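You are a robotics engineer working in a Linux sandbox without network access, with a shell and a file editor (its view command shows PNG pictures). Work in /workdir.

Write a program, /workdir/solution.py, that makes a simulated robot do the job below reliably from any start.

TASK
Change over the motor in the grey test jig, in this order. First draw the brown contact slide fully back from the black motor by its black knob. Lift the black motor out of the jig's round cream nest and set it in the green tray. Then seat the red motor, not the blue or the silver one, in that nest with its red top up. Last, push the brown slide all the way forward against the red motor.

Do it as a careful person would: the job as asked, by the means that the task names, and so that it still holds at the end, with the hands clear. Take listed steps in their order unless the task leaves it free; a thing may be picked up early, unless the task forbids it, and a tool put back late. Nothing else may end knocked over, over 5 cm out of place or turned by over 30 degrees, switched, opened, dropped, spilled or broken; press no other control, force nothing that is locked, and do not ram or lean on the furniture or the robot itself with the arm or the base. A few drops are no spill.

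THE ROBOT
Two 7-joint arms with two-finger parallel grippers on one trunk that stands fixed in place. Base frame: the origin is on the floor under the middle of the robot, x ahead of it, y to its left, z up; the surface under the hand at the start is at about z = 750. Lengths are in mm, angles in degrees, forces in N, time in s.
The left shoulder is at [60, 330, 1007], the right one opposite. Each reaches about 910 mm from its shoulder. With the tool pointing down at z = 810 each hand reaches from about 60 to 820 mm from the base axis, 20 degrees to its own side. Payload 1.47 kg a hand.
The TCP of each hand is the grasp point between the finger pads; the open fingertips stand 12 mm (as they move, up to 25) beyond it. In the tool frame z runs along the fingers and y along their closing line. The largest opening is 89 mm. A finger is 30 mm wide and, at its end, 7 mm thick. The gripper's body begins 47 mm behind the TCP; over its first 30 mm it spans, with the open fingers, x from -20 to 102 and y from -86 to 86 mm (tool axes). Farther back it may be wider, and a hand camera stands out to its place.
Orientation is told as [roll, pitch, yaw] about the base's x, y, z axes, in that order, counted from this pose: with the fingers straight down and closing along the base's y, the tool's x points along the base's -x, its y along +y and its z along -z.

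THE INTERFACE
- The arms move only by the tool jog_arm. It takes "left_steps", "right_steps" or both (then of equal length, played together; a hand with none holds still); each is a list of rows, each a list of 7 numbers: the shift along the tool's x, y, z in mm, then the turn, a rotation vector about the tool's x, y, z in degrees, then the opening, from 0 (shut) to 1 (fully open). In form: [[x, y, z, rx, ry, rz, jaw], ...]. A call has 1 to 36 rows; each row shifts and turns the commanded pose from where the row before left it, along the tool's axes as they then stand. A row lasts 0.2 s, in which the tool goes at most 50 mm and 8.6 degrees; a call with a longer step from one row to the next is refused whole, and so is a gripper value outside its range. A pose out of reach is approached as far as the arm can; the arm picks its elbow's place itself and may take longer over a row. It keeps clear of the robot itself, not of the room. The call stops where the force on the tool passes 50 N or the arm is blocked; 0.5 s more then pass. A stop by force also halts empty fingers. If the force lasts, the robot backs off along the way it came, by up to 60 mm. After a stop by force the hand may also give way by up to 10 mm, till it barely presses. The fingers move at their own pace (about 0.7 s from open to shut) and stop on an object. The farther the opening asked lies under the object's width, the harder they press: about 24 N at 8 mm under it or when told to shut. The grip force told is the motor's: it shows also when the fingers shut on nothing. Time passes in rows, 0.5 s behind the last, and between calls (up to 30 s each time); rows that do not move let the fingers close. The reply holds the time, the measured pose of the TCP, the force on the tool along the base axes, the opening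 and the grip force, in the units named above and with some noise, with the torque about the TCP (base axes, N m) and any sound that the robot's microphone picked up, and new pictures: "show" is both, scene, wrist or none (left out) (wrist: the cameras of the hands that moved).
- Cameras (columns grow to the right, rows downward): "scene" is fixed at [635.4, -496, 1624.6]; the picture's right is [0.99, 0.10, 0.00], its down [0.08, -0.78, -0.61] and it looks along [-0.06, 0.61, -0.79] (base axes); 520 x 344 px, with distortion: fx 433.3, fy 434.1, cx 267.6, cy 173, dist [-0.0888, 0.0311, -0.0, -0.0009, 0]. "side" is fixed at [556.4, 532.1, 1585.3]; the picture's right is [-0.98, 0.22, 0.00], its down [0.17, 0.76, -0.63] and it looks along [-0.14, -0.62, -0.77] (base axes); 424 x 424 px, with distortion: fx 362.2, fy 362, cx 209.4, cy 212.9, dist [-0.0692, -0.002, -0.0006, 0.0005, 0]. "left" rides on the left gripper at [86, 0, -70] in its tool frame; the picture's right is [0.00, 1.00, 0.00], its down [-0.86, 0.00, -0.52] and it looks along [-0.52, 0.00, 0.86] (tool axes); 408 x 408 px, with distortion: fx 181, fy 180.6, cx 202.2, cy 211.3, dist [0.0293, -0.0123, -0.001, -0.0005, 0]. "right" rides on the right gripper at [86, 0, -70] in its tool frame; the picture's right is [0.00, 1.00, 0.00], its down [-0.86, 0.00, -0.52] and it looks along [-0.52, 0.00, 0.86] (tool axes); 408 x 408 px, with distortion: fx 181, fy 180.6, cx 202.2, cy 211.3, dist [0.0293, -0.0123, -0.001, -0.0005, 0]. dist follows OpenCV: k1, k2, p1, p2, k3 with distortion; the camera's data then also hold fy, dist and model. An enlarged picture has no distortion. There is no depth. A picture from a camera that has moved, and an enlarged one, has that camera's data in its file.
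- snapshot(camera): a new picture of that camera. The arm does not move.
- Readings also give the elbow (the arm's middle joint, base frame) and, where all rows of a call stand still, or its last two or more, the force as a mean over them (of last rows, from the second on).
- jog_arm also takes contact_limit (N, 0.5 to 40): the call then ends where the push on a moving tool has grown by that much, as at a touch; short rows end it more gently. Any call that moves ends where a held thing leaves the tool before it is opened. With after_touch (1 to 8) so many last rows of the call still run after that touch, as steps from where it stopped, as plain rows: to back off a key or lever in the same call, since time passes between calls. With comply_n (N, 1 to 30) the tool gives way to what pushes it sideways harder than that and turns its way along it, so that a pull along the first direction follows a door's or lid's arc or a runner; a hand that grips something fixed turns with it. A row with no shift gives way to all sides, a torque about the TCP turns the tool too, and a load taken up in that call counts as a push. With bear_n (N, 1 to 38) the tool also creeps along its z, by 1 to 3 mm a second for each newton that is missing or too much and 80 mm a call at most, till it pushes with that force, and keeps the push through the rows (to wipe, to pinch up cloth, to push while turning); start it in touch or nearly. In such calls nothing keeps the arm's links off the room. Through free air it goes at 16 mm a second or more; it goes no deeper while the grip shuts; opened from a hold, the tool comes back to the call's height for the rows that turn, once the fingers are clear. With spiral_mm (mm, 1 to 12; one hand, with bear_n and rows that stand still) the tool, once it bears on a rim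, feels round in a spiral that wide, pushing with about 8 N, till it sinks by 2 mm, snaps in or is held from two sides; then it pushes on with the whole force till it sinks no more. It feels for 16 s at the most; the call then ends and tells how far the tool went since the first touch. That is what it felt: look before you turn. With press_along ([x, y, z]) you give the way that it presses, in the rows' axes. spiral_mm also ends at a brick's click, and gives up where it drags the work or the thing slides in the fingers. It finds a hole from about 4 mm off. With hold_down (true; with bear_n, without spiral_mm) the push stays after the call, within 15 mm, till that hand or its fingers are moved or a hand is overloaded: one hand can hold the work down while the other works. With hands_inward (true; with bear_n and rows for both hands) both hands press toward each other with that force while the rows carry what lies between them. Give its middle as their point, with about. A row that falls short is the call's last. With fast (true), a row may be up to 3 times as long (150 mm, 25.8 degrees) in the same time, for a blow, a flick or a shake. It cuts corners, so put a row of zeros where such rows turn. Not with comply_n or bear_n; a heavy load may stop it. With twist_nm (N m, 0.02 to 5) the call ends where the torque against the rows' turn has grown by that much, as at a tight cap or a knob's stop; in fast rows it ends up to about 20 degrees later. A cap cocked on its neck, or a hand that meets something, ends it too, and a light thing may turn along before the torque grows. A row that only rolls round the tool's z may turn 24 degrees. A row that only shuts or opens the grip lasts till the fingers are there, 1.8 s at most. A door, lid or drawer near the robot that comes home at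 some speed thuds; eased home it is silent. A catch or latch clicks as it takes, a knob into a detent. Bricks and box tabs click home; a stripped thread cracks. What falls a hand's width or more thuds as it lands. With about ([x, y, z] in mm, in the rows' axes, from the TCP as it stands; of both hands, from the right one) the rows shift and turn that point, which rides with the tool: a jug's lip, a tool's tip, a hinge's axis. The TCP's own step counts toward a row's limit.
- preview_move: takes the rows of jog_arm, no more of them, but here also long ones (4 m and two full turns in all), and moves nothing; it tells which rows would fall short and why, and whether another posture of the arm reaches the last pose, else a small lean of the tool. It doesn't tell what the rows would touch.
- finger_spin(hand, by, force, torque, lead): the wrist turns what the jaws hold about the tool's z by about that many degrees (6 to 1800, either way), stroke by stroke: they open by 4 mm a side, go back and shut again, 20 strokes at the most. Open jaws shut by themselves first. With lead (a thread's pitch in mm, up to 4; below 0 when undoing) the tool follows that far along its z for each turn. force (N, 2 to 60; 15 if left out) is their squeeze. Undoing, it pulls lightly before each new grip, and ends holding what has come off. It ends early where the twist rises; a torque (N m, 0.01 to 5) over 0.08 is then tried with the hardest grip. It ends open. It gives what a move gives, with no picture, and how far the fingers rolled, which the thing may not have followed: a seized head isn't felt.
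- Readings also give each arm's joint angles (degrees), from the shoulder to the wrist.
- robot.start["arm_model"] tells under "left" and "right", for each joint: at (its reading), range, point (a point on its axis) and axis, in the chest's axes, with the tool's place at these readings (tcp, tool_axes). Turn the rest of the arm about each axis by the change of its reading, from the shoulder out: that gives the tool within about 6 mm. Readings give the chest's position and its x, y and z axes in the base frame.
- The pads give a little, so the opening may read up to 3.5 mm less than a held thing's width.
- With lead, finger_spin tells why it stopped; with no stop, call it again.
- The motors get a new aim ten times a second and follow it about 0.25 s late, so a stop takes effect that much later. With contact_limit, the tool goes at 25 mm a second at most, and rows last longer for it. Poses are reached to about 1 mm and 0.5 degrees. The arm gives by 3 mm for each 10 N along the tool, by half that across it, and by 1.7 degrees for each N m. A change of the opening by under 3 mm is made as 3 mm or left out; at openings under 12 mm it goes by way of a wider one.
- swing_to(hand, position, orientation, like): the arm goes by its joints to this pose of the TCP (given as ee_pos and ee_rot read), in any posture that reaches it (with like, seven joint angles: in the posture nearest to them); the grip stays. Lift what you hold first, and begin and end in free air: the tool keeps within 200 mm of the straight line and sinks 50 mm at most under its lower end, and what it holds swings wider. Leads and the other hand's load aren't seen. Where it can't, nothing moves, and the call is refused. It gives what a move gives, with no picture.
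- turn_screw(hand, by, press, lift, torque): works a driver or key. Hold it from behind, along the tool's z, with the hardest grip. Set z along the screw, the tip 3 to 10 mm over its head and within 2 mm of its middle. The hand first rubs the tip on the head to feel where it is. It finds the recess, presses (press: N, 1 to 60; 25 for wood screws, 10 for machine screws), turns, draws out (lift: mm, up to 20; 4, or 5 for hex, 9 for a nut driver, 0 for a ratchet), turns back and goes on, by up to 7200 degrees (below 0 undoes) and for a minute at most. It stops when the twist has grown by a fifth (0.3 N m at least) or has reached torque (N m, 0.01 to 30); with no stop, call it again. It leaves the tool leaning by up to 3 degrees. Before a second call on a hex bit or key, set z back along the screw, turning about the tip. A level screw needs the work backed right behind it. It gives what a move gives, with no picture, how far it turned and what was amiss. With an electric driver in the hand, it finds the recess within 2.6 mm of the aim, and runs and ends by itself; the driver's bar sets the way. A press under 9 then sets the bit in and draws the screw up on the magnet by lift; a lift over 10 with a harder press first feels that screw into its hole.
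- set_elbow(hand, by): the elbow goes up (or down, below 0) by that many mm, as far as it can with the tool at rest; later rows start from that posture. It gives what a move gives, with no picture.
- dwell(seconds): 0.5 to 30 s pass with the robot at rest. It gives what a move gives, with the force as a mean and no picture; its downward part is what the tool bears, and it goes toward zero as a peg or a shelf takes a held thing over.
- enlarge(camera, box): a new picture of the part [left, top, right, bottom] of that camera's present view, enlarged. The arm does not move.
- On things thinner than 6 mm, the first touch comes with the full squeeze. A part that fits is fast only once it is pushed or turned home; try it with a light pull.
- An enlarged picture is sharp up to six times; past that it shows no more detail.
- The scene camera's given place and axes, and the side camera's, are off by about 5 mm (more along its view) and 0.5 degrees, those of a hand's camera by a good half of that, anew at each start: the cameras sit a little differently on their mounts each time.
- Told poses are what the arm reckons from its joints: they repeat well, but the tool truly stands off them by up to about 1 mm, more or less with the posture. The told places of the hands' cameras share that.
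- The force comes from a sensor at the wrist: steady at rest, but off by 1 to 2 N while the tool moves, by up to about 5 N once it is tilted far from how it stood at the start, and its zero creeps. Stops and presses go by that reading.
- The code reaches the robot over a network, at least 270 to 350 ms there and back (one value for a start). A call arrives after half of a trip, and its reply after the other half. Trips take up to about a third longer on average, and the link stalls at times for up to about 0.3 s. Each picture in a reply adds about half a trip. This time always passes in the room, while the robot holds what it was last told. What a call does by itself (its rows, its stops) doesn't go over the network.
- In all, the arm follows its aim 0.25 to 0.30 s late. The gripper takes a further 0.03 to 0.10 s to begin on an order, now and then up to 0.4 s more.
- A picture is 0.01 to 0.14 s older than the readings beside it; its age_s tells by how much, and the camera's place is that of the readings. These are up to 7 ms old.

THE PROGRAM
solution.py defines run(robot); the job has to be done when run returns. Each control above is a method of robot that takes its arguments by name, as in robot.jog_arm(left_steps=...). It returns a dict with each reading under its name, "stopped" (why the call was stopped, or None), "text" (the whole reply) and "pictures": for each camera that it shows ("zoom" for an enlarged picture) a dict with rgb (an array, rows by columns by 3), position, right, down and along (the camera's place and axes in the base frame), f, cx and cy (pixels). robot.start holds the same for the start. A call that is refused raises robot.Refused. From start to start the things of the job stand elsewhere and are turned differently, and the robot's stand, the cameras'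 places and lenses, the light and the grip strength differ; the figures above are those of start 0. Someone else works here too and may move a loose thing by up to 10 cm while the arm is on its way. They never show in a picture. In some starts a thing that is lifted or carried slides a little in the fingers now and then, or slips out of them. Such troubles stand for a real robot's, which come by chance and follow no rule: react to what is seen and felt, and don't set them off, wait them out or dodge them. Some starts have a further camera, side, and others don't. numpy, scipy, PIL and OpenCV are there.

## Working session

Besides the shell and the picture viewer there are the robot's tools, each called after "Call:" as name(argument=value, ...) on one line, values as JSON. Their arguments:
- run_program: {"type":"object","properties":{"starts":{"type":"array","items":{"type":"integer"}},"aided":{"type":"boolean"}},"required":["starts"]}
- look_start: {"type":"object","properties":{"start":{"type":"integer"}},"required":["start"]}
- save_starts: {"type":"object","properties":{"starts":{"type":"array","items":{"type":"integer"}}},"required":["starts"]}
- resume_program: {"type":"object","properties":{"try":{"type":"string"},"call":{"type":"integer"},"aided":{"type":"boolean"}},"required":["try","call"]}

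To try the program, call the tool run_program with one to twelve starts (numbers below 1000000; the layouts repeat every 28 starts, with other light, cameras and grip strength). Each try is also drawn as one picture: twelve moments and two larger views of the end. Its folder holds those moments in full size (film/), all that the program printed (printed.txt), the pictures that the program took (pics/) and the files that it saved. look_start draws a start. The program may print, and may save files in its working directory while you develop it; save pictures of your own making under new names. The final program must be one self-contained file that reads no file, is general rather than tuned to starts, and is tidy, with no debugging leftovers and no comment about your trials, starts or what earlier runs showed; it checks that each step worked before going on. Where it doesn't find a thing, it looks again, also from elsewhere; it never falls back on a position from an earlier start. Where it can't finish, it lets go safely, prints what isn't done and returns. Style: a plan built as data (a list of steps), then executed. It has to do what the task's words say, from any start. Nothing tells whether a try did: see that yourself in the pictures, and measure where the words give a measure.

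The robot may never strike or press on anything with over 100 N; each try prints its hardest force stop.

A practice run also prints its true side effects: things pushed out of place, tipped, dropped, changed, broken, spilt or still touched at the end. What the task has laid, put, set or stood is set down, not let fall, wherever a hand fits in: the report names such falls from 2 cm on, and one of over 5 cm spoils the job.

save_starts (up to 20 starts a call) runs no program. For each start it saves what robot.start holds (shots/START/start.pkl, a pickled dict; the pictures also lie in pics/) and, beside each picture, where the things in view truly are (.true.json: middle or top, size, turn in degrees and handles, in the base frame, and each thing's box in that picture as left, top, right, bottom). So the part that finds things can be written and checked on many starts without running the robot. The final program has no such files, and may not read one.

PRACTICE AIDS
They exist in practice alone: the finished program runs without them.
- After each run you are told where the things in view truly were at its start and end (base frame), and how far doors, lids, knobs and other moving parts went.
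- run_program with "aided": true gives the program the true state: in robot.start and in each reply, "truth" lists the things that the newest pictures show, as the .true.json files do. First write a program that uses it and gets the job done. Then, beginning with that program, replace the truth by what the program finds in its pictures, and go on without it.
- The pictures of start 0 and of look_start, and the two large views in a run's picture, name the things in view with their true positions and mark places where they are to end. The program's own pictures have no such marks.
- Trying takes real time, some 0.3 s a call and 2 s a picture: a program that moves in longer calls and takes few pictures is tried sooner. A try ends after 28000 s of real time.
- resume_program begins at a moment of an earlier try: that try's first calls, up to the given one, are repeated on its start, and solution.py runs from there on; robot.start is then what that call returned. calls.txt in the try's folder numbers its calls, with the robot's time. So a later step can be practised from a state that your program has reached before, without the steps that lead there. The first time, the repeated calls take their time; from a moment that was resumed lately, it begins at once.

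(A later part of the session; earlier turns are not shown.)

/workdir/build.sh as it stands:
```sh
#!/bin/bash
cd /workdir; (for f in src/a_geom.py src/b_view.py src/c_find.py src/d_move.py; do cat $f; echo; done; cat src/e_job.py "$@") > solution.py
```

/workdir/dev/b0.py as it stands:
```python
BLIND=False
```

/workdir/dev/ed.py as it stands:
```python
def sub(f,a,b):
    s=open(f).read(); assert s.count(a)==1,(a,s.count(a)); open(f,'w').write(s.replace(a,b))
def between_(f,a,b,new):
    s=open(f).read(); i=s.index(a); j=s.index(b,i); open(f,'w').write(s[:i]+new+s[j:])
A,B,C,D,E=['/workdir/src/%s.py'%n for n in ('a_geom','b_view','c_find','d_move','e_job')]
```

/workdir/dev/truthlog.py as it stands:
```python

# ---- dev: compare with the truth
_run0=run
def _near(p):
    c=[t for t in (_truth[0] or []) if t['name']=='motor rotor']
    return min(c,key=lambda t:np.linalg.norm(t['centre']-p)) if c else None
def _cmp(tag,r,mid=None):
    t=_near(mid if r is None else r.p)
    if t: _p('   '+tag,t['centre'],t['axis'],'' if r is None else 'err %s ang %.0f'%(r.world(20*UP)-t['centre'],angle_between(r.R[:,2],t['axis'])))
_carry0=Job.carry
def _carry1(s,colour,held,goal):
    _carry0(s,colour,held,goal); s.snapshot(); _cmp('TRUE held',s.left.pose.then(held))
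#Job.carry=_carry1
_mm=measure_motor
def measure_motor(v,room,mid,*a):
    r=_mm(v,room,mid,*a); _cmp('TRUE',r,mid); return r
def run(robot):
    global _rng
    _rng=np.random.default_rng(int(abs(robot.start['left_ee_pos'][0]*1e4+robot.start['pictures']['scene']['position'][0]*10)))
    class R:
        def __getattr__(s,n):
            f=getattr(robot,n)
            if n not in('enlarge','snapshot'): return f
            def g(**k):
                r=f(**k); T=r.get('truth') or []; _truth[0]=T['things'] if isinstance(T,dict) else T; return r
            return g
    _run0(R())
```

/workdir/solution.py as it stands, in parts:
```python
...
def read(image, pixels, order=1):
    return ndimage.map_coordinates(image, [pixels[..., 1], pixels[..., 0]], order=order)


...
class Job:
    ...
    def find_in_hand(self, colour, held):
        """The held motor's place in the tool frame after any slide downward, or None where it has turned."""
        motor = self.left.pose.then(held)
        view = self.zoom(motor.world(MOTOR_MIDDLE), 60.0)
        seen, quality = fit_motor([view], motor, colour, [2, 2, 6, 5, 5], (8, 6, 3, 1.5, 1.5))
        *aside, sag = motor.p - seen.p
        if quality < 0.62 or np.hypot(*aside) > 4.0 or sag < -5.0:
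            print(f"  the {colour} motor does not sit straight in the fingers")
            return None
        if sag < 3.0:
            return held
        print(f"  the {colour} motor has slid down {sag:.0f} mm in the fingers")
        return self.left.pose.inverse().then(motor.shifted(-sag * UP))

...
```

Call:
run_program(starts=[310,311,312], aided=true)

```text
start 310: the program ran to its end; ended at 240 s after 113 calls; force stops 0; side effects: none; picture: runs/035_start310/film.png
truly, at the start (base frame, mm): run test jig contact slide middle [565.0, -80.0, 815.0], slid to 36.0 (shut 0.0, open 36.0); nutless brushless motor middle [546.0, -30.0, 802.0], turned -90.0 degrees; tested motor tray top [792.0, -50.0, 754.0], turned 77.0 degrees; nutless brushless motor middle [416.0, 135.0, 758.0], turned -96.0 degrees; run test jig nest top [565.0, -30.0, 797.0], turned -90.0 degrees; motor rotor middle [435.0, 133.0, 774.0], turned to 0.0 degrees (shut 0.0, open 360.0); motor rotor middle [522.0, 192.0, 774.0], turned to 0.0 degrees (shut 0.0, open 360.0); motor rotor middle [524.0, 129.0, 774.0], turned to 0.0 degrees (shut 0.0, open 360.0); untested motor tray middle [460.0, 162.0, 757.0], turned -90.0 degrees; nutless brushless motor middle [503.0, 192.0, 758.0], turned -91.0 degrees; nutless brushless motor middle [505.0, 127.0, 758.0], turned -85.0 degrees; run test jig throttle dial middle [460.0, -190.0, 798.0], turned to 0.0 degrees (shut 0.0, open 150.0); motor rotor middle [565.0, -30.0, 817.0], turned to 0.0 degrees (shut 0.0, open 360.0); motor tray pack middle [508.0, 400.0, 715.0], turned -90.0 degrees; spare test lead middle [767.0, -260.0, 1117.0], turned -90.0 degrees; spare test lead middle [767.0, -290.0, 1107.0], turned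 -90.0 degrees
truly, at the end (base frame, mm): run test jig contact slide middle [565.0, -80.0, 815.0], slid to 36.0 (shut 0.0, open 36.0); nutless brushless motor middle [771.0, -48.0, 759.0], turned -89.0 degrees; tested motor tray top [792.0, -50.0, 754.0], turned 77.0 degrees; nutless brushless motor middle [546.0, -32.0, 802.0], turned -85.0 degrees; run test jig nest top [565.0, -30.0, 797.0], turned -90.0 degrees; motor rotor middle [522.0, 192.0, 774.0], turned to 0.0 degrees (shut 0.0, open 360.0); untested motor tray middle [460.0, 162.0, 757.0], turned -90.0 degrees; nutless brushless motor middle [503.0, 192.0, 758.0], turned -91.0 degrees; motor rotor middle [524.0, 129.0, 774.0], turned to 0.0 degrees (shut 0.0, open 360.0); nutless brushless motor middle [505.0, 127.0, 758.0], turned -85.0 degrees; motor tray pack middle [508.0, 400.0, 715.0], turned -90.0 degrees; clip lead middle [382.0, -397.0, 729.0]; clip lead middle [371.0, -382.0, 726.0]; clip lead middle [362.0, -370.0, 725.0]; run test jig throttle dial middle [460.0, -190.0, 798.0], turned to 0.0 degrees (shut 0.0, open 150.0); motor rotor middle [565.0, -30.0, 817.0], turned to 2.5 degrees (shut 0.0, open 360.0)
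truly, parts that move: run test jig contact slide slides from 0 (shut) to 36 (open) mm: 36 at the start, -0 to 36 on the way, 36 at the end; motor rotor turns from 0 (shut) to 360 (open) degrees: 0 at the start, 0 to 0 on the way, 0 at the end; motor rotor turns from 0 (shut) to 360 (open) degrees: 0 at the start, 0 to 0 on the way, 0 at the end; motor rotor turns from 0 (shut) to 360 (open) degrees: 0 at the start, 0 to 0 on the way, 0 at the end; run test jig throttle dial turns from 0 (shut) to 150 (open) degrees: 0 at the start, 0 to 0 on the way, 0 at the end; motor rotor turns from 0 (shut) to 360 (open) degrees: 0 at the start, 0 to 2.5 on the way, 2.5 at the end; motor rotor turns from 0 (shut) to 360 (open) degrees: 0 at the start, 0 to 0 on the way, 0 at the end; motor rotor turns from 0 (shut) to 360 (open) degrees: 1.9 at the start, 1.9 to 1.9 on the way, 1.9 at the end
Done: find the jig
Done: draw the slide back
PRACTICE SLIDE black 9.8
  the black motor has slid down 8 mm in the fingers
Done: set the black motor in the green tray
PRACTICE SLIDE red 7.1
  the red motor has slid down 7 mm in the fingers
Done: seat the red motor in the nest
Done: push the slide forward
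Done: take the hands clear

start 311: the program ran to its end; ended at 257 s after 115 calls; force stops 0; side effects: none; picture: runs/035_start311/film.png
truly, at the start (base frame, mm): run test jig contact slide middle [565.0, -80.0, 815.0], slid to 36.0 (shut 0.0, open 36.0); nutless brushless motor middle [546.0, -30.0, 802.0], turned -90.0 degrees; tested motor tray top [807.0, 90.0, 754.0], turned 174.0 degrees; nutless brushless motor middle [416.0, 135.0, 758.0], turned -96.0 degrees; run test jig nest top [565.0, -30.0, 797.0], turned -90.0 degrees; spare test lead middle [767.0, -350.0, 1087.0], turned -90.0 degrees; spare test lead middle [767.0, -320.0, 1097.0], turned -90.0 degrees; spare test lead middle [767.0, -290.0, 1107.0], turned -90.0 degrees; spare test lead middle [767.0, -260.0, 1117.0], turned -90.0 degrees; spare test lead middle [767.0, -380.0, 1117.0], turned -90.0 degrees; spare test lead middle [767.0, -410.0, 1107.0], turned -90.0 degrees; spare test lead middle [767.0, -440.0, 1097.0], turned -90.0 degrees; spare test lead middle [767.0, -470.0, 1087.0], turned -90.0 degrees; run test jig throttle dial middle [460.0, -190.0, 798.0], turned to 0.0 degrees (shut 0.0, open 150.0); spare test lead middle [767.0, -500.0, 1117.0], turned -90.0 degrees; motor rotor middle [435.0, 133.0, 774.0], turned to 0.0 degrees (shut 0.0, open 360.0)
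truly, at the end (base frame, mm): run test jig contact slide middle [565.0, -80.0, 815.0], slid to 36.0 (shut 0.0, open 36.0); nutless brushless motor middle [787.0, 86.0, 759.0], turned -68.0 degrees; tested motor tray top [807.0, 90.0, 754.0], turned 174.0 degrees; nutless brushless motor middle [547.0, -29.0, 802.0], turned -97.0 degrees; run test jig nest top [565.0, -30.0, 797.0], turned -90.0 degrees; motor rotor middle [522.0, 192.0, 774.0], turned to 0.0 degrees (shut 0.0, open 360.0); untested motor tray middle [460.0, 162.0, 757.0], turned -90.0 degrees; nutless brushless motor middle [503.0, 192.0, 758.0], turned -91.0 degrees; motor rotor middle [524.0, 129.0, 774.0], turned to 0.0 degrees (shut 0.0, open 360.0); nutless brushless motor middle [505.0, 127.0, 758.0], turned -85.0 degrees; motor tray pack middle [508.0, 400.0, 715.0], turned -90.0 degrees; clip lead middle [382.0, -397.0, 729.0]; clip lead middle [371.0, -382.0, 726.0]; clip lead middle [362.0, -370.0, 725.0]; run test jig throttle dial middle [460.0, -190.0, 798.0], turned to 0.0 degrees (shut 0.0, open 150.0); motor rotor middle [566.0, -31.0, 817.0], turned to 6.8 degrees (shut 0.0, open 360.0)
truly, parts that move: run test jig contact slide slides from 0 (shut) to 36 (open) mm: 36 at the start, -0 to 36 on the way, 36 at the end; run test jig throttle dial turns from 0 (shut) to 150 (open) degrees: 0 at the start, 0 to 0 on the way, 0 at the end; motor rotor turns from 0 (shut) to 360 (open) degrees: 0 at the start, 0 to 0 on the way, 0 at the end; motor rotor turns from 0 (shut) to 360 (open) degrees: 0 at the start, 0 to 0 on the way, 0 at the end; motor rotor turns from 0 (shut) to 360 (open) degrees: 0 at the start, 0 to 0 on the way, 0 at the end; motor rotor turns from 0 (shut) to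 360 (open) degrees: 0 at the start, 0 to 0 on the way, 0 at the end; motor rotor turns from 0 (shut) to 360 (open) degrees: 0 at the start, 0 to 0 on the way, 0 at the end; motor rotor turns from 0 (shut) to 360 (open) degrees: 0.1 at the start, 0.1 to 0.2 on the way, 0.2 at the end
Done: find the jig
Done: draw the slide back
PRACTICE SLIDE black 4.7
  the black motor has slid down 4 mm in the fingers
Done: set the black motor in the green tray
PRACTICE SLIDE red 9.0
  the red motor has slid down 8 mm in the fingers
Done: seat the red motor in the nest
Done: push the slide forward
Done: take the hands clear

start 312: the program ran to its end; ended at 257 s after 113 calls; force stops 0; side effects: none; picture: runs/035_start312/film.png
truly, at the start (base frame, mm): run test jig contact slide middle [615.0, -80.0, 815.0], slid to 36.0 (shut 0.0, open 36.0); nutless brushless motor middle [596.0, -30.0, 802.0], turned -90.0 degrees; tested motor tray top [885.0, 92.0, 754.0], turned -39.0 degrees; nutless brushless motor middle [466.0, 135.0, 758.0], turned -96.0 degrees; run test jig nest top [615.0, -30.0, 797.0], turned -90.0 degrees; motor rotor middle [485.0, 133.0, 774.0], turned to 0.0 degrees (shut 0.0, open 360.0); run test jig throttle dial middle [510.0, -190.0, 798.0], turned to 0.0 degrees (shut 0.0, open 150.0); untested motor tray middle [510.0, 162.0, 757.0], turned -90.0 degrees; motor rotor middle [574.0, 129.0, 774.0], turned to 0.0 degrees (shut 0.0, open 360.0); motor rotor middle [572.0, 192.0, 774.0], turned to 0.0 degrees (shut 0.0, open 360.0); nutless brushless motor middle [555.0, 127.0, 758.0], turned -85.0 degrees; nutless brushless motor middle [553.0, 192.0, 758.0], turned -91.0 degrees; motor rotor middle [615.0, -30.0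, 817.0], turned to 0.0 degrees (shut 0.0, open 360.0); motor tray pack middle [558.0, 400.0, 715.0], turned -90.0 degrees; clip lead middle [412.0, -370.0, 725.0]; spare test lead middle [817.0, -260.0, 1117.0], turned -90.0 degrees
truly, at the end (base frame, mm): run test jig contact slide middle [615.0, -80.0, 815.0], slid to 36.0 (shut 0.0, open 36.0); nutless brushless motor middle [865.0, 86.0, 759.0], turned -71.0 degrees; tested motor tray top [885.0, 92.0, 754.0], turned -39.0 degrees; nutless brushless motor middle [597.0, -30.0, 802.0], turned -91.0 degrees; run test jig nest top [615.0, -30.0, 797.0], turned -90.0 degrees; untested motor tray middle [510.0, 162.0, 757.0], turned -90.0 degrees; motor rotor middle [572.0, 192.0, 774.0], turned to 0.0 degrees (shut 0.0, open 360.0); nutless brushless motor middle [553.0, 192.0, 758.0], turned -91.0 degrees; motor rotor middle [574.0, 129.0, 774.0], turned to 0.0 degrees (shut 0.0, open 360.0); nutless brushless motor middle [555.0, 127.0, 758.0], turned -85.0 degrees; motor tray pack middle [558.0, 400.0, 715.0], turned -90.0 degrees; clip lead middle [412.0, -370.0, 725.0]; clip lead middle [421.0, -382.0, 726.0]; clip lead middle [432.0, -397.0, 729.0]; run test jig throttle dial middle [510.0, -190.0, 798.0], turned to 0.0 degrees (shut 0.0, open 150.0); motor rotor middle [616.0, -31.0, 817.0], turned to 0.0 degrees (shut 0.0, open 360.0)
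truly, parts that move: run test jig contact slide slides from 0 (shut) to 36 (open) mm: 36 at the start, -0 to 36 on the way, 36 at the end; motor rotor turns from 0 (shut) to 360 (open) degrees: 0 at the start, 0 to 0.2 on the way, 0.2 at the end; run test jig throttle dial turns from 0 (shut) to 150 (open) degrees: 0 at the start, 0 to 0 on the way, 0 at the end; motor rotor turns from 0 (shut) to 360 (open) degrees: 0 at the start, 0 to 0 on the way, 0 at the end; motor rotor turns from 0 (shut) to 360 (open) degrees: 0 at the start, 0 to 0 on the way, 0 at the end; motor rotor turns from 0 (shut) to 360 (open) degrees: 0 at the start, 0 to 0.3 on the way, 0.3 at the end; motor rotor turns from 0 (shut) to 360 (open) degrees: 0.2 at the start, 0.2 to 0.2 on the way, 0.2 at the end; motor rotor turns from 0 (shut) to 360 (open) degrees: 0.2 at the start, 0.2 to 0.2 on the way, 0.2 at the end
Done: find the jig
Done: draw the slide back
PRACTICE SLIDE black 6.0
  the black motor has slid down 4 mm in the fingers
Done: set the black motor in the green tray
PRACTICE SLIDE red 4.4
  the red motor has slid down 4 mm in the fingers
Done: seat the red motor in the nest
Done: push the slide forward
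Done: take the hands clear
```

```bash
cd /workdir && ./build.sh dev/trace.py dev/truthlog.py dev/h5.py dev/b0.py
```

```text
(no output)
```

Call:
run_program(starts=[313,319,328], aided=true)

```text
start 313: the program ran to its end; ended at 320 s after 143 calls; force stops 0; side effects: none; picture: runs/036_start313/film.png
truly, at the start (base frame, mm): run test jig contact slide middle [515.0, -80.0, 815.0], slid to 36.0 (shut 0.0, open 36.0); nutless brushless motor middle [496.0, -30.0, 802.0], turned -90.0 degrees; tested motor tray top [808.0, 78.0, 754.0], turned -37.0 degrees; nutless brushless motor middle [366.0, 135.0, 758.0], turned -96.0 degrees; run test jig nest top [515.0, -30.0, 797.0], turned -90.0 degrees; run test jig throttle dial middle [410.0, -190.0, 798.0], turned to 0.0 degrees (shut 0.0, open 150.0); motor rotor middle [472.0, 192.0, 774.0], turned to 0.0 degrees (shut 0.0, open 360.0); motor rotor middle [385.0, 133.0, 774.0], turned to 0.0 degrees (shut 0.0, open 360.0); motor rotor middle [474.0, 129.0, 774.0], turned to 0.0 degrees (shut 0.0, open 360.0); spare test lead middle [717.0, -260.0, 1117.0], turned -90.0 degrees; spare test lead middle [717.0, -290.0, 1107.0], turned -90.0 degrees; nutless brushless motor middle [453.0, 192.0, 758.0], turned -91.0 degrees; spare test lead middle [717.0, -320.0, 1097.0], turned -90.0 degrees; untested motor tray middle [410.0, 162.0, 757.0], turned -90.0 degrees; nutless brushless motor middle [455.0, 127.0, 758.0], turned -85.0 degrees; spare test lead middle [717.0, -350.0, 1087.0], turned -90.0 degrees
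truly, at the end (base frame, mm): run test jig contact slide middle [515.0, -80.0, 815.0], slid to 36.0 (shut 0.0, open 36.0); nutless brushless motor middle [780.0, 67.0, 759.0], turned -63.0 degrees; tested motor tray top [808.0, 78.0, 754.0], turned -37.0 degrees; nutless brushless motor middle [497.0, -29.0, 802.0], turned -93.0 degrees; run test jig nest top [515.0, -30.0, 797.0], turned -90.0 degrees; motor rotor middle [472.0, 192.0, 774.0], turned to 0.0 degrees (shut 0.0, open 360.0); nutless brushless motor middle [453.0, 192.0, 758.0], turned -91.0 degrees; untested motor tray middle [410.0, 162.0, 757.0], turned -90.0 degrees; motor rotor middle [474.0, 129.0, 774.0], turned to 0.0 degrees (shut 0.0, open 360.0); nutless brushless motor middle [455.0, 127.0, 758.0], turned -85.0 degrees; motor tray pack middle [458.0, 400.0, 715.0], turned -90.0 degrees; clip lead middle [332.0, -397.0, 729.0]; clip lead middle [321.0, -382.0, 726.0]; run test jig throttle dial middle [410.0, -190.0, 798.0], turned to 0.0 degrees (shut 0.0, open 150.0); clip lead middle [312.0, -370.0, 725.0]; motor rotor middle [515.0, -30.0, 817.0], turned to 0.5 degrees (shut 0.0, open 360.0)
truly, parts that move: run test jig contact slide slides from 0 (shut) to 36 (open) mm: 36 at the start, -0 to 36 on the way, 36 at the end; run test jig throttle dial turns from 0 (shut) to 150 (open) degrees: 0 at the start, 0 to 0 on the way, 0 at the end; motor rotor turns from 0 (shut) to 360 (open) degrees: 0 at the start, 0 to 0 on the way, 0 at the end; motor rotor turns from 0 (shut) to 360 (open) degrees: 0 at the start, 0 to 0 on the way, 0 at the end; motor rotor turns from 0 (shut) to 360 (open) degrees: 0 at the start, 0 to 0 on the way, 0 at the end; motor rotor turns from 0 (shut) to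 360 (open) degrees: 0 at the start, 0 to 0.5 on the way, 0.5 at the end; motor rotor turns from 0 (shut) to 360 (open) degrees: 3.4 at the start, 3.4 to 3.4 on the way, 3.4 at the end; motor rotor turns from 0 (shut) to 360 (open) degrees: 3.4 at the start, 3.4 to 3.4 on the way, 3.4 at the end
Done: find the jig
Done: draw the slide back
Done: set the black motor in the green tray
  the red motor does not sit straight in the fingers
Done: seat the red motor in the nest
Done: push the slide forward
Done: take the hands clear

start 319: the program ran to its end; ended at 384 s after 168 calls; force stops 0; side effects: none; picture: runs/036_start319/film.png
truly, at the start (base frame, mm): run test jig contact slide middle [615.0, -80.0, 815.0], slid to 36.0 (shut 0.0, open 36.0); nutless brushless motor middle [596.0, -30.0, 802.0], turned -90.0 degrees; tested motor tray top [841.0, -58.0, 754.0], turned -20.0 degrees; nutless brushless motor middle [466.0, 135.0, 758.0], turned -96.0 degrees; run test jig nest top [615.0, -30.0, 797.0], turned -90.0 degrees; run test jig throttle dial middle [510.0, -190.0, 798.0], turned to 0.0 degrees (shut 0.0, open 150.0); motor rotor middle [485.0, 133.0, 774.0], turned to 0.0 degrees (shut 0.0, open 360.0); clip lead middle [412.0, -370.0, 725.0]; clip lead middle [421.0, -382.0, 726.0]; untested motor tray middle [510.0, 162.0, 757.0], turned -90.0 degrees; clip lead middle [432.0, -397.0, 729.0]; motor rotor middle [615.0, -30.0, 817.0], turned to 0.0 degrees (shut 0.0, open 360.0); motor rotor middle [572.0, 192.0, 774.0], turned to 0.0 degrees (shut 0.0, open 360.0); motor rotor middle [574.0, 129.0, 774.0], turned to 0.0 degrees (shut 0.0, open 360.0); nutless brushless motor middle [553.0, 192.0, 758.0], turned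 -91.0 degrees; nutless brushless motor middle [555.0, 127.0, 758.0], turned -85.0 degrees
truly, at the end (base frame, mm): run test jig contact slide middle [615.0, -80.0, 815.0], slid to 36.0 (shut 0.0, open 36.0); nutless brushless motor middle [809.0, -58.0, 759.0], turned -68.0 degrees; tested motor tray top [841.0, -58.0, 754.0], turned -20.0 degrees; nutless brushless motor middle [597.0, -29.0, 802.0], turned -91.0 degrees; run test jig nest top [615.0, -30.0, 797.0], turned -90.0 degrees; untested motor tray middle [510.0, 162.0, 757.0], turned -90.0 degrees; motor rotor middle [572.0, 192.0, 774.0], turned to -0.0 degrees (shut 0.0, open 360.0); nutless brushless motor middle [553.0, 192.0, 758.0], turned -91.0 degrees; motor rotor middle [574.0, 129.0, 774.0], turned to -0.0 degrees (shut 0.0, open 360.0); nutless brushless motor middle [555.0, 127.0, 758.0], turned -85.0 degrees; motor tray pack middle [558.0, 400.0, 715.0], turned -90.0 degrees; clip lead middle [412.0, -370.0, 725.0]; clip lead middle [421.0, -382.0, 726.0]; clip lead middle [432.0, -397.0, 729.0]; run test jig throttle dial middle [510.0, -190.0, 798.0], turned to 0.0 degrees (shut 0.0, open 150.0); motor rotor middle [616.0, -30.0, 817.0], turned to 2.8 degrees (shut 0.0, open 360.0)
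truly, parts that move: run test jig contact slide slides from 0 (shut) to 36 (open) mm: 36 at the start, -0 to 36 on the way, 36 at the end; run test jig throttle dial turns from 0 (shut) to 150 (open) degrees: 0 at the start, 0 to 0 on the way, 0 at the end; motor rotor turns from 0 (shut) to 360 (open) degrees: 0 at the start, 0 to 0 on the way, 0 at the end; motor rotor turns from 0 (shut) to 360 (open) degrees: 0 at the start, 0 to 0.2 on the way, 0.2 at the end; motor rotor turns from 0 (shut) to 360 (open) degrees: 0 at the start, 0 to 0 on the way, -0 at the end; motor rotor turns from 0 (shut) to 360 (open) degrees: 0 at the start, 0 to 0 on the way, -0 at the end; motor rotor turns from 0 (shut) to 360 (open) degrees: 6.8 at the start, 6.8 to 6.8 on the way, 6.8 at the end; motor rotor turns from 0 (shut) to 360 (open) degrees: 4.3 at the start, 4.3 to 4.3 on the way, 4.3 at the end
Done: find the jig
Done: draw the slide back
  the black motor does not sit straight in the fingers
Done: set the black motor in the green tray
  the red motor does not sit straight in the fingers
  a move ended early: stopped in row 7 (left hand): the held thing left the tool; the commanded pose is now the measured one
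Done: seat the red motor in the nest
Done: push the slide forward
Done: take the hands clear

start 328: the program ran to its end; ended at 382 s after 170 calls; force stops 0; side effects: none; picture: runs/036_start328/film.png
truly, at the start (base frame, mm): run test jig contact slide middle [615.0, -80.0, 815.0], slid to 36.0 (shut 0.0, open 36.0); nutless brushless motor middle [596.0, -30.0, 802.0], turned -90.0 degrees; tested motor tray top [840.0, -53.0, 754.0], turned 36.0 degrees; nutless brushless motor middle [466.0, 135.0, 758.0], turned -96.0 degrees; run test jig nest top [615.0, -30.0, 797.0], turned -90.0 degrees; run test jig throttle dial middle [510.0, -190.0, 798.0], turned to 0.0 degrees (shut 0.0, open 150.0); motor rotor middle [485.0, 133.0, 774.0], turned to 0.0 degrees (shut 0.0, open 360.0); untested motor tray middle [510.0, 162.0, 757.0], turned -90.0 degrees; motor rotor middle [574.0, 129.0, 774.0], turned to 0.0 degrees (shut 0.0, open 360.0); motor rotor middle [572.0, 192.0, 774.0], turned to 0.0 degrees (shut 0.0, open 360.0); nutless brushless motor middle [555.0, 127.0, 758.0], turned -85.0 degrees; motor rotor middle [615.0, -30.0, 817.0], turned to 0.0 degrees (shut 0.0, open 360.0); nutless brushless motor middle [553.0, 192.0, 758.0], turned -91.0 degrees; clip lead middle [412.0, -370.0, 725.0]; clip lead middle [421.0, -382.0, 726.0]; clip lead middle [432.0, -397.0, 729.0]
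truly, at the end (base frame, mm): run test jig contact slide middle [615.0, -80.0, 815.0], slid to 36.0 (shut 0.0, open 36.0); nutless brushless motor middle [810.0, -43.0, 759.0], turned -83.0 degrees; tested motor tray top [840.0, -53.0, 754.0], turned 36.0 degrees; nutless brushless motor middle [596.0, -30.0, 802.0], turned -91.0 degrees; run test jig nest top [615.0, -30.0, 797.0], turned -90.0 degrees; untested motor tray middle [510.0, 162.0, 757.0], turned -90.0 degrees; motor rotor middle [572.0, 192.0, 774.0], turned to -0.0 degrees (shut 0.0, open 360.0); nutless brushless motor middle [553.0, 192.0, 758.0], turned -91.0 degrees; motor rotor middle [574.0, 129.0, 774.0], turned to -0.0 degrees (shut 0.0, open 360.0); nutless brushless motor middle [555.0, 127.0, 758.0], turned -85.0 degrees; motor tray pack middle [558.0, 400.0, 715.0], turned -90.0 degrees; clip lead middle [412.0, -370.0, 725.0]; clip lead middle [421.0, -382.0, 726.0]; clip lead middle [432.0, -397.0, 729.0]; run test jig throttle dial middle [510.0, -190.0, 798.0], turned to 0.0 degrees (shut 0.0, open 150.0); motor rotor middle [615.0, -31.0, 817.0], turned to -1.3 degrees (shut 0.0, open 360.0)
truly, parts that move: run test jig contact slide slides from 0 (shut) to 36 (open) mm: 36 at the start, -0 to 36 on the way, 36 at the end; run test jig throttle dial turns from 0 (shut) to 150 (open) degrees: 0 at the start, 0 to 0 on the way, 0 at the end; motor rotor turns from 0 (shut) to 360 (open) degrees: 0 at the start, 0 to 0 on the way, 0 at the end; motor rotor turns from 0 (shut) to 360 (open) degrees: 0 at the start, 0 to 0 on the way, -0 at the end; motor rotor turns from 0 (shut) to 360 (open) degrees: 0 at the start, 0 to 0 on the way, -0 at the end; motor rotor turns from 0 (shut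) to 360 (open) degrees: 0 at the start, 0 to 0.1 on the way, 0.1 at the end; motor rotor turns from 0 (shut) to 360 (open) degrees: 16.3 at the start, 16.3 to 16.3 on the way, 16.3 at the end; motor rotor turns from 0 (shut) to 360 (open) degrees: 16.4 at the start, 16.4 to 16.4 on the way, 16.4 at the end
Done: find the jig
Done: draw the slide back
  the black motor does not sit straight in the fingers
Done: set the black motor in the green tray
  the red motor does not sit straight in the fingers
Done: seat the red motor in the nest
Done: push the slide forward
Done: take the hands clear
```

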